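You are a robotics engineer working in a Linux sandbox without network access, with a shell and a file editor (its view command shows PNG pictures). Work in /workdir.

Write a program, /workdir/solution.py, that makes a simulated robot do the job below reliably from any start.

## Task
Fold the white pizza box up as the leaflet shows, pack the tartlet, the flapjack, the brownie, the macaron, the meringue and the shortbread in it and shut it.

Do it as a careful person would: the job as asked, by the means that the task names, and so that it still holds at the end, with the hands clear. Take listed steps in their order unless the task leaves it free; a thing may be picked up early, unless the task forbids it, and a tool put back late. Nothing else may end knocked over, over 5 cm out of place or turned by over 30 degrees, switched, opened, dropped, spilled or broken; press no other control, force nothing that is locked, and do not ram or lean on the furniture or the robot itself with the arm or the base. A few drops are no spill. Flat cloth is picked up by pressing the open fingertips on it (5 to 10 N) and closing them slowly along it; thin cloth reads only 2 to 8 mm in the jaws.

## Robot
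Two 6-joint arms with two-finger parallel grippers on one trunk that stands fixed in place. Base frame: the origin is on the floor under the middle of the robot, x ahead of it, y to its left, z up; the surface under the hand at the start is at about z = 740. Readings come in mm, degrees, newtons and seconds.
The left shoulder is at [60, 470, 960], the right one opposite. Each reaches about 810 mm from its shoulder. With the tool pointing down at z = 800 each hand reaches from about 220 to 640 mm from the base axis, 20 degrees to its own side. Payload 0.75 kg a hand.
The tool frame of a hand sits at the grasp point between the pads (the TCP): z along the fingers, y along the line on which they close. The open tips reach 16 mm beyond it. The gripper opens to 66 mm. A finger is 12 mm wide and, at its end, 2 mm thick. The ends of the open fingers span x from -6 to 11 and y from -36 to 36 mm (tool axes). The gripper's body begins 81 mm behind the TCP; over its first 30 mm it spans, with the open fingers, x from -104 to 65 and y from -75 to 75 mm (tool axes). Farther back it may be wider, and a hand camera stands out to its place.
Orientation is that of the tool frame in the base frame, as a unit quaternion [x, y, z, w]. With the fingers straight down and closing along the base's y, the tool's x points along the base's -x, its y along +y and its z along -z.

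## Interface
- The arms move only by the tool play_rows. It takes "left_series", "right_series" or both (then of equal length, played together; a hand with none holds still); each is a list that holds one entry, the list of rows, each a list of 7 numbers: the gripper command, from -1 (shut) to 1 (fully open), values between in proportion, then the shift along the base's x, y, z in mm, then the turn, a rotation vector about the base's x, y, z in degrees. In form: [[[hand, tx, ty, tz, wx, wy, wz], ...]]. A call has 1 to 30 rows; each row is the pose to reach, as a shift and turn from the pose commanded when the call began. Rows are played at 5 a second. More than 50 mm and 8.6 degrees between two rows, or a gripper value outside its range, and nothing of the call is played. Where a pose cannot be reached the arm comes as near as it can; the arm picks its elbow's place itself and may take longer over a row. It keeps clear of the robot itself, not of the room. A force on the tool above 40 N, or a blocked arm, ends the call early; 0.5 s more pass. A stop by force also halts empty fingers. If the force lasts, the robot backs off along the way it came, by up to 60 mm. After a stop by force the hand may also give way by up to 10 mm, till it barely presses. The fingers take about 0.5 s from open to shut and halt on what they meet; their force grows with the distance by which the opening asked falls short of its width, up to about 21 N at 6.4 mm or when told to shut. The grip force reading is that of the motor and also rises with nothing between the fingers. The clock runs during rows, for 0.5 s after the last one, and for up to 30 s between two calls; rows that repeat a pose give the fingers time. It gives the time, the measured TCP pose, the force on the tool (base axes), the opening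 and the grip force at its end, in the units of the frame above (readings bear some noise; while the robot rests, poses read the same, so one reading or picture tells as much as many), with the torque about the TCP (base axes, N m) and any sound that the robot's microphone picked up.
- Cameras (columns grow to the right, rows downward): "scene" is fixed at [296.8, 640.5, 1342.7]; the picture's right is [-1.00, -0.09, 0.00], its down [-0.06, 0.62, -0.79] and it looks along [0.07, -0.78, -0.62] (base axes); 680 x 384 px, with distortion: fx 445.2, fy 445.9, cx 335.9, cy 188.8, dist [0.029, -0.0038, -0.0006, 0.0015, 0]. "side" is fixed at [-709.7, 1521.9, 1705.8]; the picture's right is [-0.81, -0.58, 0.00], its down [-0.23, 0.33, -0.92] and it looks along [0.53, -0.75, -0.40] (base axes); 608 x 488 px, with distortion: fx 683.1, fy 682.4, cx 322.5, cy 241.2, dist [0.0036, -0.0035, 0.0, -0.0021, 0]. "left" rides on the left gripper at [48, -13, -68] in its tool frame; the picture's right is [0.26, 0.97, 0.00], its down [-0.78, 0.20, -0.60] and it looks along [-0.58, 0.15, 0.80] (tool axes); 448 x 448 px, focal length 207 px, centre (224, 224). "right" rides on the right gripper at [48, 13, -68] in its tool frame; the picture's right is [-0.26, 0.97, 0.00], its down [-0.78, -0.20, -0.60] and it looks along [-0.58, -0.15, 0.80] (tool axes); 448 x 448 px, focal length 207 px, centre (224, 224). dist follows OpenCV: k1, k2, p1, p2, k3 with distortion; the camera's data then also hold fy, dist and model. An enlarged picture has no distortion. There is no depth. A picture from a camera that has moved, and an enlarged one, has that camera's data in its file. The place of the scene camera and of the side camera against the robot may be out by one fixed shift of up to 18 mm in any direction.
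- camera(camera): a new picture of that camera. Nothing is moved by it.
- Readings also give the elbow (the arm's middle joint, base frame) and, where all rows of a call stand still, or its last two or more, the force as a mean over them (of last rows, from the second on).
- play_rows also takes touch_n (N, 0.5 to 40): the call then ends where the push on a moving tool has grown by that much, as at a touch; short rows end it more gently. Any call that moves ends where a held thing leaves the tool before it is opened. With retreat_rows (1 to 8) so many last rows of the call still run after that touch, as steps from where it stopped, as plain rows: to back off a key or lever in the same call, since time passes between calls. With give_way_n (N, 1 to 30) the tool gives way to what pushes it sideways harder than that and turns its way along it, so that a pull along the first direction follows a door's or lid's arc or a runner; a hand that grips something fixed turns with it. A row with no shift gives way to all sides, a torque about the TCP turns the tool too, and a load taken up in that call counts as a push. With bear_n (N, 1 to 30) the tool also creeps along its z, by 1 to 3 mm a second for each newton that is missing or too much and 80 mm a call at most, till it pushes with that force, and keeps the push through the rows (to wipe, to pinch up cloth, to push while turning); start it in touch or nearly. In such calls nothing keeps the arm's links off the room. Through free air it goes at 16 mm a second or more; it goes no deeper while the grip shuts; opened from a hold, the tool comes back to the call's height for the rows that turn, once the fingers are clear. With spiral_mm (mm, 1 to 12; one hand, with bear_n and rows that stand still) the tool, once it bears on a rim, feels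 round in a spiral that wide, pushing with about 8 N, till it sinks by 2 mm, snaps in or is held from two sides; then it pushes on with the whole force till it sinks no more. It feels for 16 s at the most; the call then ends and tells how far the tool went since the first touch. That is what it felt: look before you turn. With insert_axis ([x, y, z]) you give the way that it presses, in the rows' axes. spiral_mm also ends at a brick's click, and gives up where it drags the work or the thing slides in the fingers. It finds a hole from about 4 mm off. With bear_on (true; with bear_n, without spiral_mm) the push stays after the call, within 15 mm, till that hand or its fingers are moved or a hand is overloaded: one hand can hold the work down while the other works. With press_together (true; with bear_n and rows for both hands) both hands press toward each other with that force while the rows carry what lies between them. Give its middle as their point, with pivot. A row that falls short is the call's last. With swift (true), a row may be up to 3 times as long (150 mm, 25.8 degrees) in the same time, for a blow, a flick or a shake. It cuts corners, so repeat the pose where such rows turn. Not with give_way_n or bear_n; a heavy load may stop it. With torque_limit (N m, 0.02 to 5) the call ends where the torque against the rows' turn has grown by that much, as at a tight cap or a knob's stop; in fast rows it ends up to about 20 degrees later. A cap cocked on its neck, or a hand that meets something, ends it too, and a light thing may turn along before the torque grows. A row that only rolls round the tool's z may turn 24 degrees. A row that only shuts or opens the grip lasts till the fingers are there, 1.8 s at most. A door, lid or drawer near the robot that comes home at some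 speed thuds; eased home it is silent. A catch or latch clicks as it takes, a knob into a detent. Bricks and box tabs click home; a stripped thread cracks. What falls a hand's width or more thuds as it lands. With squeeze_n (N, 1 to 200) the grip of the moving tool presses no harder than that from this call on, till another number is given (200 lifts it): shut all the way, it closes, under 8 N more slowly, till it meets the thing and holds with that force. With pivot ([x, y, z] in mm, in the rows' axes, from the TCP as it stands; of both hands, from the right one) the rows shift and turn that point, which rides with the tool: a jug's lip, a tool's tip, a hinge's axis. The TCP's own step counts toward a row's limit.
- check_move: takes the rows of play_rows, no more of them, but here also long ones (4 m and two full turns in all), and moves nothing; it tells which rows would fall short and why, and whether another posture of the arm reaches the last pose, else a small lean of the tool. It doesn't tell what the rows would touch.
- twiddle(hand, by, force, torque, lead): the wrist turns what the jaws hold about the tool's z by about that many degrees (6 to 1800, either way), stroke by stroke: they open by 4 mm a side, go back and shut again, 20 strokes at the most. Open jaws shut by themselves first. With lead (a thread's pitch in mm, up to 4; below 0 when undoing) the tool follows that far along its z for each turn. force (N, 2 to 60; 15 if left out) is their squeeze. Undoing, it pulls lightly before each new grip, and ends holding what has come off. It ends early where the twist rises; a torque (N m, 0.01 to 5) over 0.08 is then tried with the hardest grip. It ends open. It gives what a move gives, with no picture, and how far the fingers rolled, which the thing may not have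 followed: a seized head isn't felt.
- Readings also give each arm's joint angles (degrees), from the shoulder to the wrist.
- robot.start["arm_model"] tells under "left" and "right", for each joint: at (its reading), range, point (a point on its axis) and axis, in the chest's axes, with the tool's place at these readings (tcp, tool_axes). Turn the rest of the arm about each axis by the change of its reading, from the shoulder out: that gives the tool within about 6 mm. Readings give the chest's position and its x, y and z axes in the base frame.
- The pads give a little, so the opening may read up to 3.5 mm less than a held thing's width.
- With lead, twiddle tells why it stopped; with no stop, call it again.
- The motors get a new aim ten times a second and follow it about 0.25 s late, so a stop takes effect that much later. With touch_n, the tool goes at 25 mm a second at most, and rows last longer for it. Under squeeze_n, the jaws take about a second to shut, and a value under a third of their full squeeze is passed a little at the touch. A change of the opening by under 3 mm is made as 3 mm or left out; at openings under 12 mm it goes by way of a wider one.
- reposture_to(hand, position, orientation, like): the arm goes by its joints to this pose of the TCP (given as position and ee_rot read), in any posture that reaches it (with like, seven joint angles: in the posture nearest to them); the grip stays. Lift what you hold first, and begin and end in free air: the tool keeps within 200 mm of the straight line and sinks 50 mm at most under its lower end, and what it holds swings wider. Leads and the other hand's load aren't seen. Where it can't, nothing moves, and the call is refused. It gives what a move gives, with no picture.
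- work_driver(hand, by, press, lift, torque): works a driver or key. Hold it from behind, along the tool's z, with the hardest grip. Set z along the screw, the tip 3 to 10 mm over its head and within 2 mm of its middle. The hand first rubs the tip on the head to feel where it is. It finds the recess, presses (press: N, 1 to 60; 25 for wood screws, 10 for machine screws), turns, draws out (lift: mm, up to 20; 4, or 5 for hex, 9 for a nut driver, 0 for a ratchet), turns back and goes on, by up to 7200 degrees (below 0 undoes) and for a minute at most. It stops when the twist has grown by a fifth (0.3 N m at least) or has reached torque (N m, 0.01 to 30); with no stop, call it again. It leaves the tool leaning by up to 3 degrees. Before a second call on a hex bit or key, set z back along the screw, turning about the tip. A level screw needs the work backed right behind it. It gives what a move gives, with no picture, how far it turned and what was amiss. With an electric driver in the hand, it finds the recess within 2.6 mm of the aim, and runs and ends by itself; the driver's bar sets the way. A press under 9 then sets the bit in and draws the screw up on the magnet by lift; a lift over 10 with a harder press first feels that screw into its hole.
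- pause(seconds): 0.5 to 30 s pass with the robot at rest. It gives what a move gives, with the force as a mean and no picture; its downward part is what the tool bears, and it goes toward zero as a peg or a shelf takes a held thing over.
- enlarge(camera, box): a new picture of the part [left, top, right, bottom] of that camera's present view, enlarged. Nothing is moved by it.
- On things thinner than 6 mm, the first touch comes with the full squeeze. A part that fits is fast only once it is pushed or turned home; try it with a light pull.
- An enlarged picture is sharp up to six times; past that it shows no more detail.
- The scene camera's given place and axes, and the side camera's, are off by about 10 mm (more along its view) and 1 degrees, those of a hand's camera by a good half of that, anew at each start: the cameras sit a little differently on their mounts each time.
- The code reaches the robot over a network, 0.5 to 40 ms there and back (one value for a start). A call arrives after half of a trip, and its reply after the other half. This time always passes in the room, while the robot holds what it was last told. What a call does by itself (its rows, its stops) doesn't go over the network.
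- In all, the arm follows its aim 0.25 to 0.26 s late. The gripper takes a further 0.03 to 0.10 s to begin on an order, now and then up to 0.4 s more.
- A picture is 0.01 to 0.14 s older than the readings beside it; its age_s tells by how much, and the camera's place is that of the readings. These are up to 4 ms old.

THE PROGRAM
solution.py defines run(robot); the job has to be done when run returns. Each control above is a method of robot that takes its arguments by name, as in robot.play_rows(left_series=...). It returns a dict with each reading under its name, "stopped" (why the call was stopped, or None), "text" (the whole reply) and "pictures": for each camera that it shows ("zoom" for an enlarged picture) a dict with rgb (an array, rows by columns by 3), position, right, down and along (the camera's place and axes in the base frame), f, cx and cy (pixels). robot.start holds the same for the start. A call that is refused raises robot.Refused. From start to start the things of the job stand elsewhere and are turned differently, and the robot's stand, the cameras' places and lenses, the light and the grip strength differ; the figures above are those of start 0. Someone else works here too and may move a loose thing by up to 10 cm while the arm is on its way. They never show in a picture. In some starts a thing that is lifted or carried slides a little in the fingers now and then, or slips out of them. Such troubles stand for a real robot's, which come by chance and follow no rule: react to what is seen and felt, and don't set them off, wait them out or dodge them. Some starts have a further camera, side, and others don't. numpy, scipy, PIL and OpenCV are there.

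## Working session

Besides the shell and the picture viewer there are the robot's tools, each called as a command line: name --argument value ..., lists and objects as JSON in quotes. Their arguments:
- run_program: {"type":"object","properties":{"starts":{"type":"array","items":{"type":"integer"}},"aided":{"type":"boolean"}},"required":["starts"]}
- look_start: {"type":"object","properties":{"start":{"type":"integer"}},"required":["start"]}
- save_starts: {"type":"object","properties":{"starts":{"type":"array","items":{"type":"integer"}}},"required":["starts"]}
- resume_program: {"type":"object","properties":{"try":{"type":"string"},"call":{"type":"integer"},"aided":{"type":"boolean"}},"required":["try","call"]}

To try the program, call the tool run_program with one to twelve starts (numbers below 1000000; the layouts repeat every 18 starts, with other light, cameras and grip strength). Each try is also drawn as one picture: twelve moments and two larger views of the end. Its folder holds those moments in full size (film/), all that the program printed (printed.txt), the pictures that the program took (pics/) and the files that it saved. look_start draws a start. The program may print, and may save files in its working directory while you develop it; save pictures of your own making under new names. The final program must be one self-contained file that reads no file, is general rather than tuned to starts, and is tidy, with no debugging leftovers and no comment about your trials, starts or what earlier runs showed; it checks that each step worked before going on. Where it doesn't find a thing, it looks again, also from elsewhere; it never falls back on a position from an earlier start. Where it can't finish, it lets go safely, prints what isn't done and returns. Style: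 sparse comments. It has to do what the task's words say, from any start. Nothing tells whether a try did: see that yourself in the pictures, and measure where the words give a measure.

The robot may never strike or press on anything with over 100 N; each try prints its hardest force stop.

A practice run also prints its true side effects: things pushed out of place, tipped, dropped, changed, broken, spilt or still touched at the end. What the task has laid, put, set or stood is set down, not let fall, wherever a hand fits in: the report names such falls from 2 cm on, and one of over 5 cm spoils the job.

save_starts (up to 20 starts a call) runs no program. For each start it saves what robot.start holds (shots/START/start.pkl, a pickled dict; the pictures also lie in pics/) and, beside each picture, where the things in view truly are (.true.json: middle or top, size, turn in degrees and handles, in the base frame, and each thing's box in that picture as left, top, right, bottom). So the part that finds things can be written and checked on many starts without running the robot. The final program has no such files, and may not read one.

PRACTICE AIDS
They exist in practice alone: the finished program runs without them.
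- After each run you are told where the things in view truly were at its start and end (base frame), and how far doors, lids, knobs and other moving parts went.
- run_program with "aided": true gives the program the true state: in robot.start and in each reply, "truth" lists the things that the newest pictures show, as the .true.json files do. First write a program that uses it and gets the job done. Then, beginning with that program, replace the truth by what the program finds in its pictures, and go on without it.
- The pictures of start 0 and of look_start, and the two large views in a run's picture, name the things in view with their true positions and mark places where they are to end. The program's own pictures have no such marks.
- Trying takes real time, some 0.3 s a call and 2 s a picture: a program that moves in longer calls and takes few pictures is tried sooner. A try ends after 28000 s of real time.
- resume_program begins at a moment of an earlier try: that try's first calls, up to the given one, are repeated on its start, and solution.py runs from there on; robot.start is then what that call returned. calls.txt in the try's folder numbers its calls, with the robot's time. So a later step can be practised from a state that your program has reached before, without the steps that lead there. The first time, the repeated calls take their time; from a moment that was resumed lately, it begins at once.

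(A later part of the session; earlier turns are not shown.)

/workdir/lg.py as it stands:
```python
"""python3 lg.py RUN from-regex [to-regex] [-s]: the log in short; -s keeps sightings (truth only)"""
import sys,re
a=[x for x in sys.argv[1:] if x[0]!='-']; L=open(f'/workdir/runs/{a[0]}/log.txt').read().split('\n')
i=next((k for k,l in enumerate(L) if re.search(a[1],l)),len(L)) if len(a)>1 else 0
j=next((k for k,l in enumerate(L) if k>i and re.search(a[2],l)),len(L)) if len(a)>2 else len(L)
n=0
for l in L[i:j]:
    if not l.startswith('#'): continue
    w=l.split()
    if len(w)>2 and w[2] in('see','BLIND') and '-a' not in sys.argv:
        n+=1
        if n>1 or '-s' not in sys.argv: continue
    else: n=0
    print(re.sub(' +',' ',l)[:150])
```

```bash
cd /workdir; cat p/c_arm.py; cat dbg.py
```

```text
# ---------------------------------------------------------------- the arms

JOINTS = [0, 1, 3, 4, 5, 6]
STIFFNESS = np.array([1.5, 4.8, 4.0, 1.0, 1.9, .3])    # N m per degree
SAG = np.array([0, -.14, -.16, -.7, -.4, 0])           # degrees per N m of own weight
FRICTION = np.array([.26, .17, .2, .22, .18, .33])     # degrees
LOAD_FRICTION = np.array([0, .078, .11, 0, 0, 0])      # degrees per N m
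TIPS = shift(3, 0, 16)    # a hand's pose is that of the point between its fingertips
WRIST, NEAREST, REACH, ELBOW_BEND = 216, 150, 592, 13
ROW = np.array([48, 8.3])


class Chain:
    def __init__(self, start, name):
        model = start['arm_model'][name]
        chest = frame(Rotation.from_matrix(np.array(start['chest axes']).T).as_matrix(), start['chest position'])
        self.at, self.range = np.array(model['at'])[JOINTS], np.array(model['range'])[JOINTS]
        self.points = apply(chest, model['point'])[JOINTS]
        axes = np.array(model['axis'])[JOINTS] @ chest[:3, :3].T
        self.axes = axes / np.linalg.norm(axes, axis=1)[:, None]
        self.tool = chest @ frame(Rotation.from_matrix(np.array(model['tool_axes']).T).as_matrix(), model['tcp'])
        self.shoulder, self.range[2, 0] = self.points[1], ELBOW_BEND

    def links(self, q):
        T, points, axes = np.eye(4), [], []
        for point, axis, turn in zip(self.points, self.axes, q - self.at):
            points.append(T[:3, :3] @ point + T[:3, 3])
            axes.append(T[:3, :3] @ axis)
            T = T @ about(point, axis * turn)
        return T @ self.tool, np.array(points), np.array(axes)

    def pose(self, q):
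        return self.links(q)[0]

    def jacobian(self, q):
        T, points, axes = self.links(q)
        return T, np.vstack([np.radians(np.cross(axes, T[:3, 3] - points)).T, axes.T])

    def weight(self, q):
        T, p, axes = self.links(q)
        mass = np.array([.79, .32, .41, .12, .62])
        centre = np.array([.3 * p[1] + .7 * p[2], .65 * p[2] + .35 * p[4], .17 * p[2] + .83 * p[4],
                           *apply(T, [(0, 0, -160), (-25, 0, -100)])])
        arm = np.einsum('jk,k,jki->ji', np.triu(np.ones((6, 5)), -1), mass, centre[None] - p[:, None])
        return 9.81e-3 * (arm[:, 0] * axes[:, 1] - arm[:, 1] * axes[:, 0])

    def solve(self, T, q):
        q, weights = np.array(q, float), np.array([1, 1, 1, 3, 3, 3])
        for _ in range(40):
            now, J = self.jacobian(q)
            e, J = delta(now, T), J * weights[:, None]
            for _ in range(2):
                d = np.linalg.solve(J.T @ J + .02 * np.eye(6), J.T @ (e * weights))
                J = J * (np.clip(q + 1e-3 * np.sign(d), *self.range.T) != q)
            if abs(d).max() < .004:
                break
            q = np.clip(q + d * min(1, 15 / abs(d).max()), *self.range.T)
        return q


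class Link:
    """Passes calls to the robot, keeps its last readings and counts the clicks that it hears."""

    def __init__(self, robot):
        self.robot, self.last, self.arms, self.clicks = robot, robot.start, [], 0

    def __call__(self, control, **arguments):
        reply = getattr(self.robot, control)(**arguments)
        if 'right_position' in reply:
            self.last = reply
        self.clicks += reply['text'].count('click')
        return reply


class Arm:
    """Moves the true tool: undoes the joints' offsets, and leads the soft joints by their sag, friction and load."""

    def __init__(self, link, name):
        self.link, self.name = link, name
        link.arms.append(self)
        self.chain = Chain(link.last, name)
        self.shoulder = self.chain.shoulder
        self.nominal_mount = inv(self.read() @ TIPS) @ camera_pose(link.last['pictures'][name])
        self.calibrate(np.zeros(18))
        self.opening, self.trim, self.slip = self.width, np.zeros((2, 6)), np.zeros(6)
        self.command, self.goal, self.planned = self.read(), self.pose, self.joints
        self.synced = self.loaded = False

    def calibrate(self, errors):
        self.errors, self.offsets = errors, errors[:6]
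        self.base = shift(*errors[6:9]) @ about(self.shoulder, errors[9:12])
        self.mount = nudge(self.nominal_mount, errors[12:])

    def read(self):
        last = self.link.last
        return frame(Rotation.from_quat(last[self.name + '_ee_rot']).as_matrix(), last[self.name + '_position'])

    @property
    def joints(self):
        q = np.array(self.link.last[self.name + '_joint angles'])[JOINTS]
        T, J = self.chain.jacobian(q)
        return q + np.linalg.solve(J.T @ J + np.eye(6), J.T @ delta(T, self.read()))

    @property
    def pose(self):
        return self.pose_at(self.joints)

    @property
    def width(self):
        return self.link.last[self.name + '_width']

    @property
    def force(self):
        return np.array(self.link.last[self.name + '_ft_force'])

    @property
    def balls(self):
        """Balls (centre, radius) that cover the hand and the forearm."""
        hand = np.array([(-.08 * h, side * (self.width / 2 + 1 + .2 * h), -h, 7 + .3 * h)
                         for side in (1, -1) for h in (3, 12, 24, 38, 56, 78)]
                        + [(0, 42, -110, 45), (0, -42, -110, 45), (50, 0, -100, 42), (-62, 0, -128, 58), (0, 0, -165, 55)])
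        forearm = np.linspace(apply(self.pose, (0, 0, -WRIST)), self.link.last[self.name + '_elbow'], 6)
        return np.r_[np.c_[apply(self.pose, hand[:, :3]), hand[:, 3]], np.c_[forearm, np.full(6, 55)]]

    def pose_at(self, q):
        return self.base @ self.chain.pose(q + self.offsets) @ TIPS

    def misread(self, T):
        """How far from its true place the robot takes the hand to be, near that pose."""
        return (self.chain.pose(self.posture(T)) @ TIPS - T)[:3, 3]

    def joints_for(self, T, near):
        return self.chain.solve(inv(self.base) @ T @ inv(TIPS), near + self.offsets) - self.offsets

    def roll(self, T):
        wrist = apply(T, (0, 0, -WRIST))
        return wrap(heading(wrist - self.shoulder) - heading((T[1, 1] - T[0, 0], -T[1, 0] - T[0, 1])))

    def posture(self, T):
        sign = self.chain.axes[0, 2]
        bearing = heading(apply(T, (0, 0, -WRIST)) - self.shoulder)
        return self.joints_for(T, np.array([sign * bearing, 20, 80, 0, 80, np.clip(sign * self.roll(T), -170, 170)]))

    def slack(self, T, plain=False):
        """How far the wrist is from the limits of its reach and of its bend, for one pose or many.
        plain: it has to bend downward, so that no way between such poses flips it."""
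        tool = T[..., :3, 2]
        wrist = T[..., :3, 3] - WRIST * tool - self.shoulder
        far, out = np.linalg.norm(wrist, axis=-1), np.linalg.norm(wrist[..., :2], axis=-1)
        forearm = np.arctan2(wrist[..., 2], out) - np.arccos(np.minimum(far / 606, 1))
        turned = ((wrist * tool)[..., :2].sum(-1) / out + 1j * tool[..., 2]) * np.exp(-1j * forearm)
        bend = np.degrees(np.arccos(np.clip(turned.real, -1, 1)))
        return np.min([REACH - far, out - NEAREST, 4 * (bend - 12), 4 * (122 - bend), -500 * turned.imag + 500 * (not plain)], 0)

    def resync(self):
        """Gives the robot a known commanded pose again; only in free air."""
        target = shift(z=6) @ self.read()
        like = np.insert(self.posture(self.pose), 2, 0)
        like[6] += 360 * np.round((self.joints[5] - like[6]) / 360)
        self.link('reposture_to', hand=self.name, position=target[:3, 3].tolist(),
                  orientation=Rotation.from_matrix(target[:3, :3]).as_quat().tolist(),
                  like=like.tolist())
        self.command, self.synced, self.loaded, self.goal = target, True, False, self.pose

    def lead(self, q, torque=0):
        weight = self.chain.weight(q)
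        return SAG * weight + (FRICTION + LOAD_FRICTION * abs(weight - torque)) * self.slip + torque / STIFFNESS

    def play(self, poses, openings=None, push=(0, 0, 0), finger=0, slips=6, **options):
        """Follows the poses, pushing with the given force at the given fingertip (-1, 0 or 1)."""
        push = np.broadcast_to(np.asarray(push, float), (len(poses), 3))
        openings = np.broadcast_to(np.clip(self.opening if openings is None else openings, 0, 66), len(poses))
        loaded, before = bool(push.any()), self.joints
        q = self.planned if loaded and self.loaded else before
        rows, last, travel = [], self.command, np.zeros(6)
        for T, force, opening in zip(poses, push, openings):
            d = self.joints_for(T, q) - q
            q, travel = q + d, np.where(travel * d < 0, 0, travel) + d
            self.slip = np.sign(d) + (self.slip - np.sign(d)) * np.exp(-abs(d) / (.25 if loaded else .06))
            J = self.chain.jacobian(q)[1]
            moment = np.cross(T[:3, :3] @ apply(TIPS, Y * finger * opening / 2), force)
            torque = (np.degrees(J[:3].T @ force) + J[3:].T @ moment) / 1000
            aim = q + self.lead(q, torque) + self.trim[0] * (1 - self.slip) / 2 + self.trim[1] * (1 + self.slip) / 2
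            target = self.chain.pose(aim)
            way = steps(last, target, ROW * (3 if options.get('swift') else 1))
            rows += zip(way, np.linspace(self.opening, opening, len(way) + 1)[1:].tolist())
            last, self.opening = target, float(opening)
        self.planned, self.goal, self.loaded = q, poses[-1], loaded
        self.send(rows, options, slips)
        if not loaded:
            q = self.joints
            if abs(q - self.planned).max() > 15:
                self.lose('astray')
            self.trim *= np.exp(-abs(q - before) / 30)
            miss = np.clip(aim - q - self.lead(q), -1, 1)
            for k, way in enumerate((-1, 1)):
                self.trim[k] += np.where((self.slip * way > .7) & (travel * way > .08), .7 * (miss - self.trim[k]), 0)
        return self.link.last

    def send(self, rows, options, slips=6):
        for k in range(0, len(rows), 30):
            series = [[w / 33 - 1, *delta(self.command, T).tolist()] for T, w in rows[k:k + 30]]
            reply = self.link('play_rows', **{self.name + '_series': [series]}, **options)
            self.command = rows[k:k + 30][-1][0]
            slip = re.search(r'row (\d+).*left the tool', reply['stopped'] or '')
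            if slip and slips:
                return self.go_on(rows[k + max(int(slip[1]), 1) - 1:] or rows[-1:], options, slips - 1)
            if reply['stopped'] or 'measured one' in reply['text']:
                self.lose(reply['stopped'] or 'out of reach')

    def go_on(self, rows, options, slips):
        """Card that slides in the fingers stops a call too, which drops both arms' commanded poses."""
        work = [(arm, [(arm.command, arm.opening)], {}) for arm in self.link.arms if arm is not self and arm.loaded]
        for arm in self.link.arms:
            arm.command, arm.synced = shift(z=3) @ arm.read(), False
        for arm, ((first, opening), *rest), options in work + [(self, rows, options)]:
            arm.send([(T, opening) for T in steps(arm.command, first, (15, 5))] + rest, options, slips)

    def lose(self, why):
        for arm in self.link.arms if self.link.last['stopped'] else [self]:
            arm.command, arm.planned, arm.goal = arm.read(), arm.joints, arm.pose
            arm.synced = arm.loaded = False
        raise Blocked(f'{self.name} arm: {why}')

    def grip(self, opening, rows, squeeze=200):
        """Moves the fingers alone."""
        self.opening = float(np.clip(opening, 0, 66))
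        self.send([(self.command, self.opening)] * rows, {'squeeze_n': squeeze})

    def go(self, T, opening=None, step=30, turn=7, hold=0, **options):
        return self.play(steps(self.goal, T, (step, turn)) + [T] * hold, opening, **options)

    def rise(self, height, **options):
        return self.go(shift(z=height) @ self.goal, **options)

    def fly(self, T, opening=None, speed=2):
        """A move in free air: straight for the tool, and by the joints for its turn."""
        if not self.synced:
            self.resync()
        start, q = self.pose, self.joints
        turn = self.posture(T) - q
        n = int(max(abs(turn).max() / 7.5, gap(start, T)[0] / 35) / speed) + 1
        poses = [frame(self.pose_at(q + t * turn)[:3, :3], start[:3, 3] + t * (T[:3, 3] - start[:3, 3]))
                 for t in np.arange(1, n + 1) / n]
        self.play(poses, opening, **({'swift': True} if speed > 1 else {}))

    def settle(self, tries=2, tolerance=1):
        for _ in range(tries):
            miss = gap(self.pose, self.goal)
            if miss[0] < tolerance and miss[1] < .4 * tolerance:
                break
            self.play([self.goal])

    def look(self):
        self.link('pause', seconds=.7)
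        return View(self, self.link('camera', camera=self.name)['pictures'][self.name])


# ================================================================ development only
import pickle, time, traceback
np.set_printoptions(suppress=True, linewidth=200, precision=1)
TN = {'right side': 'near wall', 'left side': 'far wall', 'right front ear': 'near front ear', 'left front ear': 'far front ear',
      'right back ear': 'near back ear', 'left back ear': 'far back ear', 'front wall': 'front', 'wall top': 'rim', 'inner wall': 'inner',
      'back wall': 'back', 'lid': 'lid', 'right lid wing': 'near wing', 'left lid wing': 'far wing', 'lid flap': 'flap'}
def short(n): return ''.join(w[0] for w in n.split()) + n.split()[-1][1] if ' ' in n else n
class D: n = 0; snaps = {}; looks = []; bench = None; step = 0; truth = {}; box = None; things = {}; calls = []; tb = None
def say(*a, loud=False):
    with open('log.txt', 'a') as f: print(f"#{D.n} {D.bench.link.last.get('time', 0):.0f}s", *a, file=f)
    if loud: print(f"#{D.n}", *a)
def safe(f):
    try: return f()
    except Exception as e: return 'DBG ' + repr(e)
def state():
    b = D.bench
    arms = {h.arm.name: {k: v for k, v in h.arm.__dict__.items() if k != 'link'} for h in (b.right, b.left)}
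    for a in arms.values(): a['chain'] = a['chain'].__dict__
    rest = {k: v for k, v in b.__dict__.items() if k not in ('link', 'right', 'left', 'room')}
    return pickle.dumps((D.step, D.n, arms, rest, b.room and b.room.__dict__, {k: v for k, v in b.link.last.items() if k not in ('pictures', 'truth', 'arm_model')}))
def restore(robot, blob):
    D.step, D.n, arms, rest, room, last = pickle.loads(blob)
    b = Bench.__new__(Bench); b.link = Link(robot); b.link.last = last; b.__dict__.update(rest)
    b.room = None
    if room: b.room = Room.__new__(Room); b.room.__dict__.update(room)
    for n, st in arms.items():
        h = Hand.__new__(Hand); h.bench = b; h.arm = Arm.__new__(Arm); h.arm.__dict__.update(st); h.arm.link = b.link; b.link.arms.append(h.arm)
        h.arm.chain = Chain.__new__(Chain); h.arm.chain.__dict__.update(st['chain']); setattr(b, n, h)
    return b
_call = Link.__call__
def call(self, control, **kw):
    D.n += 1; r = _call(self, control, **kw)
    for t in r.get('truth') or []:
        D.things[t['name']] = t
        if 'now' in t: D.truth[TN[t['name'][16:]]] = t['now']
    if 'right_position' in r: D.calls.append((D.n, control, {k: v for k, v in r.items() if k not in ('pictures', 'truth', 'text')}))
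    if r.get('stopped'): say('STOP', r['stopped'][11:70])
    if 'heard' in r['text']: say([l for l in r['text'].split('\n') if 'heard' in l])
    if control == 'pause': D.snaps[D.n] = state()
    return r
Link.__call__ = call
_lose = Arm.lose
def lose(self, why):
    if not self.link.last['stopped']: say('LOST', self.name, why, self.goal[:3, 3], self.pose[:3, 3], self.joints, self.planned)
    _lose(self, why)
Arm.lose = lose
_look = Arm.look
def look(self):
    v = _look(self); D.looks.append((D.n, self.name, v.joints, v.width, dict(D.truth), {k: t for k, t in D.things.items() if 'now' not in t})); return v
Arm.look = look
_glance = Bench.glance
_S = Sighting.__init__
def S(self, *a, **k): _S(self, *a, **k); D.sightings.append(self)
D.sightings = []
def glance(self, hand, *a, **k):
    p0, d0 = self.pose, dict(self.doubts); D.sightings = []; Sighting.__init__ = S; ok = _glance(self, hand, *a, **k); Sighting.__init__ = _S
    def tell():
        s = max(D.sightings, key=lambda s: (s.angles is self.angles, s.score())); n = len(D.sightings)
        show = [n for n in self.doubts if d0[n] > 2 or abs(s.angles[n] - D.truth.get(n, s.angles[n])) > 3]
        return ' '.join(map(str, ['see' if ok else 'BLIND', hand.arm.name[0], *s.pose.round().astype(int), 'd%.0f' % np.linalg.norm(s.pose - p0), '%.2f/%d' % (s.agreement(), s.seen.sum()) + '*' * int(n > 1),
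            *['%s %.0f(%.0f)' % (short(n), s.angles[n], D.truth.get(n, np.nan)) + '?' * int(s.doubt[n] > 2.5) for n in show]]))
    say(safe(tell)); D.sightings = []; return ok
Bench.glance = glance
_move = Bench.move_box
def move_box(self, grip, target):
    say('MOVE', self.pose.round(), '->', *np.round(target), 'grip', grip[:3, 3]); _move(self, grip, target)
Bench.move_box = move_box
def trace(cls, name, after=lambda self, r, *a: ''):
    f = getattr(cls, name)
    def g(self, *a, **k):
        r = f(self, *a, **k); say(' ', name, getattr(self, 'name', ''), safe(lambda: after(self, r, *a))); return r
    setattr(cls, name, g)
_B = Blocked.__init__
def B(self, *a): _B(self, *a); a[0].startswith(('left arm', 'right arm')) or say('BLOCKED', *a)
Blocked.__init__ = B
trace(Flap, 'feel', lambda s, r: 'level %.1f skew %.1f' % (s.level, s.skew))
trace(Flap, 'overbend', lambda s, r, top: 'top %.0f %.0f' % (top, r))
_letgo = Flap.let_go
def let_go(self): say('  bite', self.name, 'tilt %.0f w %.1f x %.1f extra %.0f' % (self.stance[1], self.hand.arm.width, self.tip(-1)[0], self.extra)); _letgo(self)
Flap.let_go = let_go
trace(Bench, 'calibrate', lambda s, r: (s.pose.round(), {k: round(float(v), 2) for k, v in s.room.__dict__.items() if 'tray' not in k and k != 'misread'}))
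def tr(*names): return ' '.join('%s=%.0f' % (short(n), D.truth.get(n, np.nan)) for n in names)
def peek(): D.bench.link('camera', camera='scene') if D.bench.link.robot.start.get('truth') is not None or D.truth else 0
def food(name):
    t = [t for k, t in D.things.items() if name in k]
    return np.r_[t[0]['centre'], t[0]['yaw']] if t else np.full(4, np.nan)
def at(hand): return (hand.pose[:3, 3], 'w%.1f' % hand.arm.width, hand.arm.force)
trace(Front, 'meet_edge', lambda s, r, f: '%d %.1f lev %.1f' % (f, r, s.level)); trace(Front, 'lift'); trace(Front, 'roll_over', lambda s, r: (s.tip, s.push)); trace(Front, 'latch', lambda s, r: s.bench.link.clicks); trace(Front, 'straddle'); trace(Front, 'close_up', lambda s, r: '%.1f' % s.hand.arm.width)
trace(Lid, 'lift_by_flap'); trace(Lid, 'push_upright'); trace(Lid, 'lower'); trace(Lid, 'tuck', lambda s, r: s.helper.pose[:3, 3]); trace(Lid, 'press_home')
trace(Packer, 'take', lambda s, r: '%s %s w%.1f pick %s true %s' % (r, s.hand.arm.name[0], s.hand.arm.width, s.pick, food(s.name)))
trace(Packer, 'set_down', lambda s, r: 'put %s' % s.put); trace(Packer, 'recover'); trace(Packer, 'locate', lambda s, r: s.bench.pastries[s.name])
trace(Bench, 'check_packed', lambda s, r: {k[:2]: (v.round().astype(int).tolist(), (food(k) - np.r_[s.pastries[k][:2], TABLE, 0]).round().tolist()) for k, v in s.packed.items()})
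trace(Bench, 'find_pastries', lambda s, r, n: {k[:2]: (food(k)[:2] - v[:2]).round().tolist() for k, v in s.pastries.items()})
def run(robot):
    if RESUME and robot.start['time'] > 0:
        key = lambda r: np.r_[r['right_position'], r['left_position']]
        blob = min(RESUME, key=lambda b: abs(key(pickle.loads(b)[-1]) - key(robot.start)).sum() + abs(pickle.loads(b)[-1]['time'] - robot.start['time']))
        D.bench = restore(robot, blob)
    else:
        D.bench = Bench(robot)
    try:
        if 'main' in globals(): main(D.bench)
        else:
            for D.step in range(D.step, min(LAST, len(STEPS))):
                say('==', STEPS[D.step][0], time.strftime('%H:%M', time.gmtime())); D.bench.pause(.5); attempt(D.bench, STEPS[D.step][1])
            D.step += 1; D.bench.pause(.5)
            if LAST > 7: D.bench.left.park(); D.bench.right.park()
            say('end', {short(k): v for k, v in D.truth.items() if abs(v) > 1}, loud=True)
    except Exception:
        say('EXC', traceback.format_exc()[-1500:]); print(D.n, STEPS[min(D.step, 7)][0], traceback.format_exc()[-220:])
    finally:
        pickle.dump((D.snaps, D.looks, D.calls), open('log.pkl', 'wb'))
```

```bash
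cd /workdir; echo ==125; python3 lg.py 100_start125 'raise the back' -a | head -70; echo; echo ==117; python3 lg.py 100_start117 'crease the' -a | head -50
```

```text
==125
#847 1207s == raise the back wall and the lid 17:48
#851 1211s see r 399 -100 185 d5 0.82/42*
#865 1238s lift_by_flap 
#868 1242s see r 400 -96 184 d4 0.77/148* back 10(-0) lid 1(16)
#876 1269s push_upright 
#883 1280s BLIND l 399 -96 185 d2 0.62/199* back 41(-0)? lid 27(9)?
#886 1283s see l 398 -96 185 d3 0.74/127* back 40(-0)? lid 25(9)?
#886 1283s == pack the pastries 17:51
#887 1285s MOVE [398. -96. 185.] -> [374. -48. 185.] [350. 0. 185.] grip [ 0. -10. 2.8]
#899 1307s BLIND l 348 3 186 d4 0.61/196* back 38(6)? lid 22(14)?
#902 1310s BLIND l 347 2 186 d4 0.60/93* back 38(6)? lid 27(14)?
#905 1315s see l 348 1 185 d2 0.65/70* back 40(6)? lid 24(14)?
#914 1328s take tartlet True l w48.3 pick [586. 130.5 744. -30. 15. 0. ] true [578. 133. 753. 47.]
#918 1334s BLIND l 347 4 186 d4 0.59/35* back 41(6) lid 28(14)?
#925 1342s set_down tartlet put [395. -12.5 742.8 -69.5 15. 0. ]
#934 1354s take flapjack True l w31.1 pick [647.5 184. 744. -49. 25. 0. ] true [640. 189. 753. 130.]
#938 1362s BLIND l 348 1 185 d0 0.00/0* back 40(6)? lid 24(14)?
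#945 1369s set_down flapjack put [332.4 -51.7 742.8 -84.5 25. 0. ]
#953 1381s take brownie True l w36.8 pick [527.5 195. 744. -48. 0. 0. ] true [523. 200. 754. 39.]
#957 1388s BLIND l 341 16 185 d17 0.45/33* back 40(6)? lid 24(14)?
#962 1394s set_down brownie put [298.2 53.5 742.8 -84.5 0. 0. ]
#971 1406s take macaron True l w40.9 pick [587.5 250. 744. -30. 0. 0. ] true [582. 252. 755. 49.]
#975 1413s BLIND l 348 5 185 d4 0.49/41* back 40(6)? lid 25(14)?
#980 1420s set_down macaron put [385.1 58.8 742.8 -84.5 0. 0. ]
#989 1431s take meringue True l w42.3 pick [470. 258. 744. -30. 0. 0.] true [464. 261. 755. 135.]
#993 1438s BLIND l 348 7 186 d6 0.52/17* back 40(6)? lid 25(14)?
#999 1445s set_down meringue put [303.1 2.8 742.8 -84.5 0. 0. ]
#1005 1455s take shortbread True l w25.5 pick [530. 313.5 744. -51. 0. 0. ] true [523. 316. 752. 128.]
#1009 1462s BLIND l 347 1 186 d2 0.65/28* back 40(6)? lid 24(14)?
#1014 1469s set_down shortbread put [349.4 22.3 742.8 -84.5 0. 0. ]
#1017 1471s check_packed {'ta': ([-47, 16, -185], [-6.0, 3.0, 12.0, 7.0]), 'fl': ([20, 45, -91], [-4.0, 1.0, 12.0, 95.0]), 'br': ([46, -56, -181], [-3
#1017 1471s == shut the lid 17:56
#1021 1475s see l 349 3 185 d2 0.67/197* back 41(6)? lid 31(14)?
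#1033 1494s lower 
#1036 1497s see l 349 1 186 d2 0.76/169* back 90(6) lid 68(14)
#1050 1515s tuck [ 1. -150.4 95.1]
#1056 1533s press_home 
#1060 1538s see l 349 2 186 d1 0.73/184* back 52(6)? lid 49(14)? flap 77(70)?
#1072 1557s lower 
#1075 1560s see l 350 1 185 d1 0.76/170* back 90(6) lid 73(14) flap 77(70)
#1087 1574s tuck [ 0. -150.6 94.7]
#1093 1611s press_home 
#1097 1616s see l 350 2 185 d1 0.73/181* back 55(6)? lid 47(14)? flap 77(70)?
#1109 1634s lower 
#1112 1637s see l 350 0 185 d1 0.79/161* back 93(6) lid 86(14) flap 77(70)?
#1115 1642s see l 350 1 185 d1 0.77/174* back 90(6) lid 69(14) flap 77(70)?
#1129 1659s tuck [ -0.9 -150.4 94. ]
#1135 1696s press_home 
#1139 1701s see l 350 2 185 d1 0.71/180* back 52(6)? lid 50(14)? flap 77(70)?
#1151 1720s lower 
#1154 1722s see l 349 1 185 d1 0.75/170* back 90(6) lid 72(14) flap 78(70)?
#1166 1737s tuck [ -1.1 -150.7 95.8]
#1172 1774s press_home 
#1176 1779s see l 350 1 185 d1 0.71/179* back 52(6)? lid 48(14)? flap 77(70)?
#1188 1797s lower 
#1191 1800s see l 350 1 185 d0 0.77/172* back 90(6) lid 69(15) flap 77(70)?
#1205 1817s tuck [ 2. -151. 92.6]
#1211 1854s press_home 
#1215 1859s see l 350 1 185 d0 0.73/183* back 53(6)? lid 46(15)? flap 77(70)?
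#1215 1859s EXC Traceback (most recent call last):

==117
#537 768s == crease the wings and the flap 17:35
#542 776s see r 348 -157 179 d3 0.88/147
#547 781s feel far wing level 2.3 skew 0.4
#557 793s bite far wing tilt 15 w 0.0 x -45.5 extra 6
#562 800s see r 347 -158 180 d3 0.89/151 fwi 1(0)
#570 813s bite far wing tilt 15 w 0.0 x -40.1 extra -0
#575 820s see r 347 -161 182 d3 0.89/152 fwi 1(1)
#585 835s STOP row 3 (right hand): the force on the tool passed its limit 
#592 841s see r 323 -161 181 d24 0.89/162 fwi 8(1)?
#599 852s bite far wing tilt 23 w 0.0 x -25.2 extra 11
#604 859s see r 330 -163 181 d7 0.81/193* fwi 32(4)?
#613 875s bite far wing tilt 48 w 36.2 x -29.2 extra 6
#618 881s see r 318 -161 180 d12 0.91/180 fwi 26(21)?
#628 898s bite far wing tilt 48 w 2.9 x -29.7 extra 8
#633 905s see r 314 -159 180 d5 0.87/134 fwi 66(66)
#644 926s overbend far wing top 168 168
#647 928s see r 312 -159 179 d2 0.87/123 fwi 95(94)
#650 932s see r 312 -160 179 d1 0.92/78
#655 937s feel flap level 1.8 skew 0.1
#667 953s bite flap tilt 25 w 49.0 x -15.1 extra 4
#672 959s see r 316 -157 178 d5 0.93/104 flap 14(16)?
#682 974s bite flap tilt 38 w 33.9 x -6.2 extra 2
#687 980s see r 320 -150 177 d8 0.91/96 flap 30(32)?
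#696 994s bite flap tilt 38 w 2.9 x -2.5 extra -1
#701 1001s see r 321 -149 177 d1 0.91/68 flap 64(67)
#712 1020s overbend flap top 128 128
#715 1022s see r 321 -150 177 d2 0.92/60 flap 72(74)
#726 1041s overbend flap top 135 135
#729 1044s see r 321 -150 177 d0 0.92/59 flap 74(77)
#739 1062s overbend flap top 141 141
#742 1064s see r 321 -150 177 d0 0.90/60 flap 77(79)
#742 1064s MOVE [ 321. -150. 177.] -> [ 330. -165. 187.] [ 340. -180. 198.] grip [-103. 0. 30.]
#752 1079s see r 339 -176 197 d4 0.77/160*
#756 1085s feel near wing level 1.8 skew -0.3
#765 1096s bite near wing tilt 9 w 26.9 x -5.4 extra 14
#770 1102s see r 340 -175 197 d2 0.78/182* nwi 14(0)?
#777 1112s bite near wing tilt 23 w 0.0 x -1.4 extra 14
#782 1119s see r 341 -177 197 d2 0.82/149* nwi 40(1)?
#788 1130s bite near wing tilt 23 w 0.0 x 0.3 extra 14
#793 1136s see r 341 -175 197 d1 0.76/163* nwi 2(0)?
#803 1150s bite near wing tilt 15 w 21.4 x -5.9 extra 14
#808 1157s see r 344 -174 197 d4 0.77/157* nwi 5(0)?
#817 1169s bite near wing tilt 9 w 30.4 x -6.3 extra 10
#822 1175s see r 347 -176 197 d3 0.81/157* nwi 4(0)?
#832 1188s bite near wing tilt 15 w 28.5 x -6.1 extra 11
#837 1194s see r 350 -173 197 d5 0.80/195* nwi 15(0)?
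#844 1204s bite near wing tilt 23 w 0.0 x 2.3 extra 14
#849 1211s see r 350 -172 197 d1 0.78/157* nwi 6(0)?
#859 1224s bite near wing tilt 9 w 33.6 x -8.8 extra 14
#864 1230s see r 350 -172 197 d1 0.76/157* nwi 7(0)?
```

```bash
cd /workdir; cat p/b_box.py p/d_see.py
```

```text
# ---------------------------------------------------------------- the box
# Box frame: origin under the middle of the base, +x to the "near" side, +y to the lid.

CARD = 2.8


def mirrored(half):
    return half + [(-x, y) for x, y in half[::-1]]


def box_panels():
    """name: (parent, point on the crease, direction away from it, outline of the flat panel)"""
    panels = {
        'base': (None, None, None, mirrored([(101.5, -106.6), (101.5, 106.4)])),
        'front': ('base', (0, -106.6), -90, mirrored([(102.6, -154.6), (102.6, -106.6)])),
        'rim': ('front', (0, -154.6), -90, mirrored([(99, -161.4), (99, -154.6)])),
        'inner': ('rim', (0, -161.4), -90, mirrored([(40, -205.4), (41, -208.4), (70.5, -208.4), (71.5, -205.4),
                                                    (95.5, -205.4), (99, -161.4)])),
        'back': ('base', (0, 106.4), 90, mirrored([(101.6, 106.4), (101.6, 154.6)])),
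        'lid': ('back', (0, 154.6), 90, mirrored([(98.3, 154.6), (98.3, 357.4)])),
        'flap': ('lid', (0, 357.4), 90, mirrored([(92.2, 357.4), (80.8, 397)])),
    }
    halves = {
        'wall': ('base', (101.5, 0), 0, [(101.5, -103.2), (149.6, -103.2), (149.6, 103.2), (101.5, 103.2)]),
        'front ear': ('wall', (125, -103.2), -90, [(104.6, -161.7), (137.5, -161.7), (147.3, -142),
                                                  (147.3, -103.2), (104.6, -103.2)]),
        'back ear': ('wall', (125, 103.2), 90, [(104.8, 103.2), (147.8, 103.2), (147.8, 138.5),
                                                (137.8, 157.8), (105, 157.8)]),
        'wing': ('lid', (98.3, 270), 0, [(98.3, 160.4), (106.1, 162.4), (115, 169.2), (127.1, 185.5),
                                         (137.4, 204), (137.4, 335), (98.3, 350)]),
    }
    for side, s in (('near ', 1), ('far ', -1)):
        for name, (parent, (x, y), way, outline) in halves.items():
            panels[side + name] = (side + parent if parent == 'wall' else parent, (s * x, y),
                                   way or 90 - 90 * s, [(s * u, v) for u, v in outline[::s]])
    return panels


PANELS = box_panels()
NAMES = list(PANELS)
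SLOTS = [[(x, -101.4), (x, -97.1), (x + 36.2, -97.1), (x + 36.2, -101.4)] for x in (37.8, -74)]
PLAN_SCALE, PLAN_ORIGIN = 4, np.array([155, 215])


def plan_cell(points):
    return (np.asarray(points) + PLAN_ORIGIN) * PLAN_SCALE


def box_plan():
    plan = np.full((620 * PLAN_SCALE, 310 * PLAN_SCALE), -1, np.int8)
    shapes = [(k, PANELS[name][3]) for k, name in enumerate(NAMES)] + [(-1, slot) for slot in SLOTS]
    for k, outline in shapes:
        cv2.fillPoly(plan, [np.int32(plan_cell(outline) * 8 - 4)], k, shift=3)
    return plan


PLAN = box_plan()


def panel_at(points):
    cell = np.clip(plan_cell(points), 0, np.array(PLAN.shape[::-1]) - 1).astype(int)
    return PLAN[cell[..., 1], cell[..., 0]]


def box_edges(step=5):
    """Points along the edges of both faces of all panels: panel, point, direction, is it a crease."""
    rows = []
    for k, outline in [(k, PANELS[name][3]) for k, name in enumerate(NAMES)] + [(0, slot) for slot in SLOTS]:
        outline = np.array(outline, float)
        for a, b in zip(outline, np.roll(outline, -1, 0)):
            length = np.linalg.norm(b - a)
            n, d = int(length / step), (b - a) / length
            for t in (np.arange(n) + .5) / max(n, 1):
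                p = a + t * (b - a)
                crease = panel_at(p + .8 * np.array([d[1], -d[0]])) >= 0
                rows += [(k, *p, z, *d, 0, crease) for z in (0, CARD)]
    rows = np.array(rows)
    return rows[:, 0].astype(int), rows[:, 1:4], rows[:, 4:7], rows[:, 7] > 0


EDGE_PANEL, EDGE_POINT, EDGE_WAY, EDGE_CREASE = box_edges()


def panel_frames(angles, base=np.eye(4)):
    frames = {'base': base}
    for name, (parent, point, way, _) in list(PANELS.items())[1:]:
        a = angles.get(name, 0)
        frames[name] = frames[parent]
        if a:
            frames[name] = frames[name] @ about(np.array([*point, CARD / 2]), a * np.array([sin(way), -cos(way), 0]))
    return frames


def centre_of_mass(angles):
    frames = panel_frames(angles)
    moments = {name: cv2.moments(np.float32(PANELS[name][3])) for name in NAMES}
    total = sum(frames[name] @ (m['m10'], m['m01'], 0, m['m00']) for name, m in moments.items())
    return total[:3] / total[3]


def hangs_on(name, others):
    return name is not None and (name in others or hangs_on(PANELS[name][0], others))


def panel_bounds(outline):
    """The planes (normal, distance) round a panel: its two faces, then the sides of its convex hull."""
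    hull = cv2.convexHull(np.float32(outline))[:, 0]
    ways = np.roll(hull, -1, 0) - hull
    normals = np.c_[ways[:, 1], -ways[:, 0]] / np.linalg.norm(ways, axis=1)[:, None]
    sides = [(*n, 0, n @ p) for n, p in zip(normals, hull)]
    return [(0, 0, -1, 0), (0, 0, 1, CARD)] + (2 * sides)[:8]


BOUNDS = np.array([panel_bounds(PANELS[name][3]) for name in NAMES], np.float32)


def cast(frames, origin, rays):
    """What each ray meets first: its depth, whether that is a white face, and how much that face looks up."""
    start = np.einsum('ki,kij->kj', origin - frames[:, :3, 3], frames[:, :3, :3])
    room = BOUNDS[..., 3] - np.einsum('kpi,ki->kp', BOUNDS[..., :3], start)
    rate = np.float32(BOUNDS[..., :3] @ frames[:, :3, :3].transpose(0, 2, 1)) @ np.float32(rays.T) + np.float32(1e-12)
    t = np.float32(room[..., None]) / rate
    entries = np.where(rate < 0, t, -np.inf)
    entry = entries.max(1)
    depth = np.where((entry > 0) & (entry < np.where(rate > 0, t, np.inf).min(1)), entry, np.inf)
    first, n = depth.argmin(0), np.arange(len(rays))
    depth = depth[first, n]
    point = start[first] + np.minimum(depth, 1e4)[:, None] * np.einsum('ni,nij->nj', rays, frames[first, :3, :3])
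    card = panel_at(point[:, :2]) >= 0
    side = entries[first, :, n].argmax(1)
    face = (side < 2) & np.isfinite(depth)
    return np.where(face & ~card, np.inf, depth), face & card, frames[first, 2, 2] * (2 * side - 1)


# ---------------------------------------------------------------- pictures

FINGER = np.array([(5.1, 0, 0), (-5.1, 0, 0), (5.1, 2.2, 0), (-5.1, 2.2, 0), (15.5, 6, -54), (17, 20, -54),
                   (26, 8, -66), (26, 45, -66), (-29, 8, -70), (-29, 22, -70), (-22, 8, -88), (15, 8, -88),
                   (-22, 45, -88), (15, 45, -88)])
BEAM, BEAM_HEIGHTS = 172, (800, 835)    # the front of the beam that carries the arms
BINS = 16


def camera_pose(picture):
    axes = np.array([picture['right'], picture['down'], picture['along']]).T
    return frame(Rotation.from_matrix(axes).as_matrix(), picture['position'])


def sample(image, uv):
    flat = np.float32(uv).reshape(-1, uv.shape[-2], 2)
    return cv2.remap(image, flat, None, cv2.INTER_LINEAR, borderMode=cv2.BORDER_REPLICATE).reshape(uv.shape[:-1])


class View:
    """A hand camera's picture with the arm's joints at that moment."""

    def __init__(self, arm, picture):
        self.arm, self.joints, self.width = arm, arm.joints, arm.width
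        self.balls = [ball for other in arm.link.arms if other is not arm for ball in other.balls]
        self.rgb, self.f = picture['rgb'], picture['f']
        self.centre = np.array([picture['cx'], picture['cy']]) - .5
        self.log = cv2.GaussianBlur(np.log(np.float32(self.rgb) @ np.float32([.1, .35, .55]) + 10), (0, 0), .8)
        self.hide_robot()
        self.cast = np.median(chroma(self.rgb[:len(self.rgb) // 2:4, ::4]).reshape(-1, 2), 0)

    @property
    def pose(self):
        return self.arm.pose_at(self.joints) @ self.arm.mount

    def hide_robot(self, margin=5):
        camera, (rows, columns) = self.pose, self.log.shape
        rays = self.rays(np.indices((columns, rows)).T.reshape(-1, 2), camera)
        slope = (rays[:, 0] / np.maximum(-rays[:, 2], 1e-3)).reshape(rows, columns)
        beam = camera[0, 3] + np.minimum(*(slope * max(camera[2, 3] - z, 0) for z in BEAM_HEIGHTS)) < BEAM + 12 + margin
        mask = np.ones((rows, columns), np.uint8)
        mask[3:-3, 3:-3] = beam[3:-3, 3:-3]
        rays = np.float32(rays / np.linalg.norm(rays, axis=1)[:, None]).reshape(rows, columns, 3)
        for *centre, radius in self.balls:
            way = centre - camera[:3, 3]
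            mask |= rays @ np.float32(way) > np.sqrt(max(way @ way - radius ** 2, 1))
        fingers = np.zeros_like(mask)
        for side in (1, -1):
            for part in (FINGER[:6], FINGER[[0, 1, 2, 3, 4, 5, 8, 9]], FINGER[4:]):
                uv = self.project((part + (0, self.width / 2, 0)) * (1, side, 1), self.arm.mount)
                cv2.fillConvexPoly(fingers, cv2.convexHull(np.int32(np.clip(uv, -3000, 3000))), 1)
        self.hidden = np.float32(mask | cv2.dilate(fingers, np.ones((2 * margin + 1,) * 2, np.uint8)))

    def project(self, points, camera):
        local = (points - camera[:3, 3]) @ camera[:3, :3]
        return self.f * local[..., :2] / np.maximum(local[..., 2:], 1e-3) + self.centre

    def rays(self, uv, camera):
        return np.c_[(uv - self.centre) / self.f, np.ones(len(uv))] @ camera[:3, :3].T

    def normals(self, points, ways, camera):
        uv = self.project(points, camera)
        along = self.project(points + ways, camera) - uv
        length = np.linalg.norm(along, axis=1) + 1e-9
        return uv, np.c_[along[:, 1], -along[:, 0]] / length[:, None], length

    def from_above(self, corner, size, scale, height, camera=None):
        """The picture laid on a level plane (rows along x), and where it is seen."""
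        grid = np.stack(np.meshgrid(*[c + (np.arange(n) + .5) * scale for c, n in zip(corner, size)],
                                    [height], indexing='ij'), -1)[:, :, 0]
        uv = np.float32(np.clip(self.project(grid, self.pose if camera is None else camera), -9, 999))
        return cv2.remap(self.rgb, uv, None, cv2.INTER_LINEAR), sample(self.hidden, uv) < .1

    def find_edges(self, uv, normals, reach, image=None, either=False):
        """How far along each normal the nearest strong step from light to dark (or either way) lies, and its strength."""
        k = np.arange(-reach - 1, reach + 1.1, .5)
        path = uv[:, None] + k[:, None] * normals[:, None]
        profile = sample(self.log if image is None else image, path)
        fall, k = profile[:, :-2] - profile[:, 2:], k[1:-1]
        fall = np.where(np.reshape(either, (-1, 1)), abs(fall), fall)
        if image is None:
            fall *= sample(self.hidden, path[:, 1:-1]) < .5
        best = (np.minimum(fall, .25) * np.exp(-.5 * (k / reach) ** 2) + .05 * fall).argmax(1)
        n = np.arange(len(uv))
        for _ in range(4):
            i = np.clip(best, 1, len(k) - 2)
            a, b, c = fall[n, i - 1], fall[n, i], fall[n, i + 1]
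            best = i + (c > b) - (a > b)
        return k[i] + .25 * np.clip((a - c) / np.minimum(a - 2 * b + c, -1e-6), -1, 1), b

    def edge_maps(self, spread):
        gx, gy = (cv2.Sobel(self.log, cv2.CV_32F, *d) / 8 for d in ((1, 0), (0, 1)))
        kernel, maps = cv2.getStructuringElement(cv2.MORPH_ELLIPSE, (2 * spread + 1,) * 2), []
        for a in np.arange(BINS) * 360 / BINS:
            fall = np.float32(-gx * cos(a) - gy * sin(a) - abs(gy * cos(a) - gx * sin(a)))
            fall = np.clip(fall * 5.5 - .1, 0, 1) * (1 - self.hidden)
            maps.append((cv2.GaussianBlur(cv2.dilate(fall, kernel), (0, 0), .5 * spread) - .3) * (1 - self.hidden))
        return np.r_[maps, np.maximum(maps, np.roll(maps, BINS // 2, 0))]


def edge_support(maps, uv, normals, either):
    cell = np.clip(uv + .5, 0, np.array(maps.shape[:0:-1]) - 1).astype(int)
    way = np.round(heading(normals.T) * BINS / 360).astype(int) % BINS
    return maps[way + BINS * either, cell[..., 1], cell[..., 0]]


def stacked(angles, pose):
    return np.array(list(panel_frames(angles, on_table(pose)).values()))


def edge_points(frames, index):
    own = frames[EDGE_PANEL[index]]
    return np.einsum('nij,nj->ni', own[:, :3, :3], EDGE_POINT[index]) + own[:, :3, 3]


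def visible_edges(view, camera, frames, panels):
    """The edge points that should show: index, pixel, normal away from the white face, whether the far side
    may also be the lighter one, and how surely they show (most against the table, least against other card)."""
    index = np.flatnonzero(np.isin(EDGE_PANEL, [NAMES.index(name) for name in panels]))
    points = edge_points(frames, index)
    ways = np.einsum('nij,nj->ni', frames[EDGE_PANEL[index], :3, :3], EDGE_WAY[index])
    uv, normals, length = view.normals(points, ways, camera)
    depth = (points - camera[:3, 3]) @ camera[:3, 2]
    keep = (depth > 20) & (length > .25) & (sample(view.hidden, np.clip(uv, -9, 999)[None])[0] < .1)
    over_table = (points[:, 2] < TABLE + 60) & (points[:, 0] > BEAM + 70)
    index, uv, normals, depth, length, over_table = (a[keep] for a in (index, uv, normals, depth, length, over_table))
    rays = view.rays(np.concatenate([uv + k * normals for k in (-.5, .5, -1.5, 1.5)]), camera)
    hits, faces, up = (a.reshape(4, -1) for a in cast(frames, camera[:3, 3], rays))
    hits = np.minimum(hits, 1e4)
    own, n = np.int8(faces[1] & (~faces[0] | (hits[1] < hits[0]))), np.arange(len(index))
    jump = abs(hits[0] - hits[1]) > 8
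    keep = faces[own, n] & (jump | ~faces[1 - own, n] & ~EDGE_CREASE[index])
    keep &= (abs(hits[:2] - depth).min(0) < 2 + .015 * depth) & (hits[:2].min(0) > .95 * depth - 3)
    on_card, outline = faces[3 - own, n], hits[3 - own, n] == 1e4
    keep &= ~EDGE_CREASE[index] | on_card | outline
    either = on_card | outline & ~(over_table & (up[own, n] > .8))
    trust = np.where(outline, 1, np.where(on_card, .3, .55)) * np.minimum(length, 1)
    return index[keep], uv[keep], (normals * (1 - 2 * own)[:, None])[keep], either[keep], trust[keep]


def robust_step(residuals, x, spread, scale, origin=0):
    """Some reweighted Gauss-Newton steps with a prior; gives x, the residuals and the information matrix."""
    prior = np.diag(1 / spread ** 2)
    e = residuals(x)
    J = np.stack([(residuals(x + h) - e) / .01 for h in np.eye(len(x)) * .01], 1)
    for k in range(3):
        s = max(scale / (2 + k), .7)
        w = 1 / (1 + (e / s) ** 2) ** 2 / s ** 2 / 3
        information = J.T @ (J * w[:, None]) + prior
        d = np.linalg.solve(information, J.T @ (w * e) + prior @ (x - origin))
        x, e = x - d, e - J @ d
    return x, e, information


class Sighting:
    """The box's edges fitted to one view. doubts: the creases to be measured, with how far each may be off."""

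    def __init__(self, view, pose, angles, doubts, pose_doubt, camera_doubt=(1, .3), reaches=(6, 4, 3, 2), search=True):
        self.view, self.pose, self.angles = view, np.array(pose, float), dict(angles)
        self.camera = view.pose
        if search:
            loose, maps = [name for name, d in doubts.items() if d > 4], view.edge_maps(2)
            if pose_doubt[0] > 12:
                self.search_pose(view.edge_maps(4), loose, pose_doubt)
            self.search_pose(maps, loose, np.minimum(pose_doubt, (8, 3)))
            for _ in range(2):
                for name in NAMES:
                    if doubts.get(name, 0) > 2:
                        self.search_angle(maps, name, angles[name], doubts)
                self.refine(doubts, pose_doubt, camera_doubt, reaches)
                if self.agreement() > .92:
                    break
        else:
            self.refine(doubts, pose_doubt, camera_doubt, reaches)

    def search_pose(self, maps, loose, doubt):
        panels = [name for name in NAMES if not hangs_on(name, loose)]
        frames = stacked(self.angles, self.pose)
        index, _, normals, either, trust = visible_edges(self.view, self.camera, frames, panels)
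        if len(index) < 10:
            return
        thin = slice(None, None, len(index) // 200 + 1)
        points, normals, either, trust = edge_points(frames, index[thin]), normals[thin], either[thin], trust[thin]
        pivot = np.r_[points[:, :2].mean(0), 0]
        steps = np.arange(-2.5 * doubt[0], 2.5 * doubt[0] + .1, max(1.5, doubt[0] / 6))
        moves = np.stack(np.meshgrid(steps, steps, [0]), -1).reshape(-1, 3)
        best = -np.inf
        for turn in np.arange(-2.5 * doubt[1], 2.5 * doubt[1] + .1, max(1, doubt[1] / 3)):
            T = about(pivot, Z * turn)
            uv = self.view.project(apply(T, points) + moves[:, None], self.camera)
            score = edge_support(maps, uv, normals, either) @ trust
            score -= (moves ** 2).sum(1) / doubt[0] ** 2 + (turn / doubt[1]) ** 2
            if score.max() > best:
                best = score.max()
                found = np.r_[(apply(T, (*self.pose[:2], 0)) + moves[score.argmax()])[:2], self.pose[2] + turn]
        self.pose = found

    def search_angle(self, maps, name, guess, doubts):
        later = [n for n, d in doubts.items() if d > 4 and n != name and hangs_on(n, [name])]
        panels = [n for n in NAMES if hangs_on(n, [name]) and not hangs_on(n, later)]
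        doubt = doubts[name]
        span = np.clip(guess + np.array([-2.5, 2.5]) * doubt, -50 if 'ear' in name else -2, 150)
        tries = np.arange(span[0], span[1] + 1, 1.2 if name in ('back', 'lid') else 2.5)
        scores = []
        for angle in tries:
            frames = stacked({**self.angles, name: angle}, self.pose)
            _, *edges, trust = visible_edges(self.view, self.camera, frames, panels)
            scores.append(edge_support(maps, *edges) @ trust - ((angle - guess) / doubt) ** 2)
        self.angles[name] = tries[np.argmax(scores)]

    def refine(self, doubts, pose_doubt, camera_doubt, reaches):
        view, free = self.view, list(doubts)
        spread = np.r_[np.repeat(camera_doubt, 3), pose_doubt[0], pose_doubt[0], pose_doubt[1], [doubts[n] for n in free]]
        x = origin = np.r_[np.zeros(6), self.pose, [self.angles.get(n, 0) for n in free]]

        def state(x):
            return nudge(view.pose, x[:6]), stacked({**self.angles, **dict(zip(free, x[9:]))}, x[6:9])

        def residuals(x):
            camera, frames = state(x)
            return (((view.project(edge_points(frames, index), camera) * normals).sum(1) - target) * weight)[good]

        self.fits, self.seen, self.doubt = np.zeros(len(NAMES)), np.zeros(len(NAMES)), dict(doubts)
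        self.covariance = np.diag(spread ** 2)
        for reach in reaches:
            index, uv, normals, either, trust = visible_edges(view, *state(x), NAMES)
            if len(index) < 10:
                return
            along, strength = view.find_edges(uv, normals, reach, either=either)
            good, target, weight = strength > .045, (uv * normals).sum(1) + along, np.sqrt(trust)
            x, e, information = robust_step(residuals, x, spread, reach, origin)
        self.camera, self.pose, self.covariance = state(x)[0], x[6:9], np.linalg.inv(information)
        self.angles.update(zip(free, x[9:]))
        self.doubt = dict(zip(free, np.sqrt(np.diag(self.covariance)[9:])))
        good[good] = abs(e) < 1.3 * weight[good]
        self.seen, self.fits = (np.bincount(EDGE_PANEL[index], share, len(NAMES)) for share in (trust, trust * good))

    def agreement(self):
        return self.fits.sum() / (self.seen.sum() + 4)

    def score(self):
        return 2 * self.fits.sum() - self.seen.sum()


def find_blank(view):
    """Likely poses of the flat blank anywhere on the table: white inside its outline and dark around it."""
    corner, scale = np.array([-200, -1100]), 5
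    rgb, seen = view.from_above(corner, (230, 340), scale, TABLE)
    light = np.log(np.float32(rgb).min(2) + 10)
    if seen[70:140].sum() < 500:
        return []
    dark, white = np.percentile(light[70:140][seen[70:140]], (20, 90))
    light = np.float32(np.clip(4 * (light - dark) / (white - dark) - 2, -1, 1) * seen)
    grid = np.stack(np.meshgrid(*[np.arange(-70, 71) * scale] * 2, [0], indexing='ij'), -1)[:, :, 0]
    found = []
    for yaw in range(120, 241, 4):
        inside = np.uint8(panel_at((grid @ rot(Z * yaw))[..., :2] + (0, 95)) >= 0)
        template = np.float32(2.5 * inside - 1.5 * cv2.dilate(inside, np.ones((11, 11), np.uint8)))
        score = cv2.matchTemplate(light, template, cv2.TM_CCORR)
        for cell in np.argwhere(score == cv2.dilate(score, np.ones((15, 15), np.uint8))):
            found.append((score[tuple(cell)], *(corner + (cell + 70.5) * scale - 95 * ray(yaw + 90)), yaw))
    poses = []
    for pose in np.array(sorted(found, reverse=True))[:60, 1:]:
        if all(np.linalg.norm(pose[:2] - other[:2]) > 70 for other in poses):
            poses.append(pose)
    return poses[:3]
```

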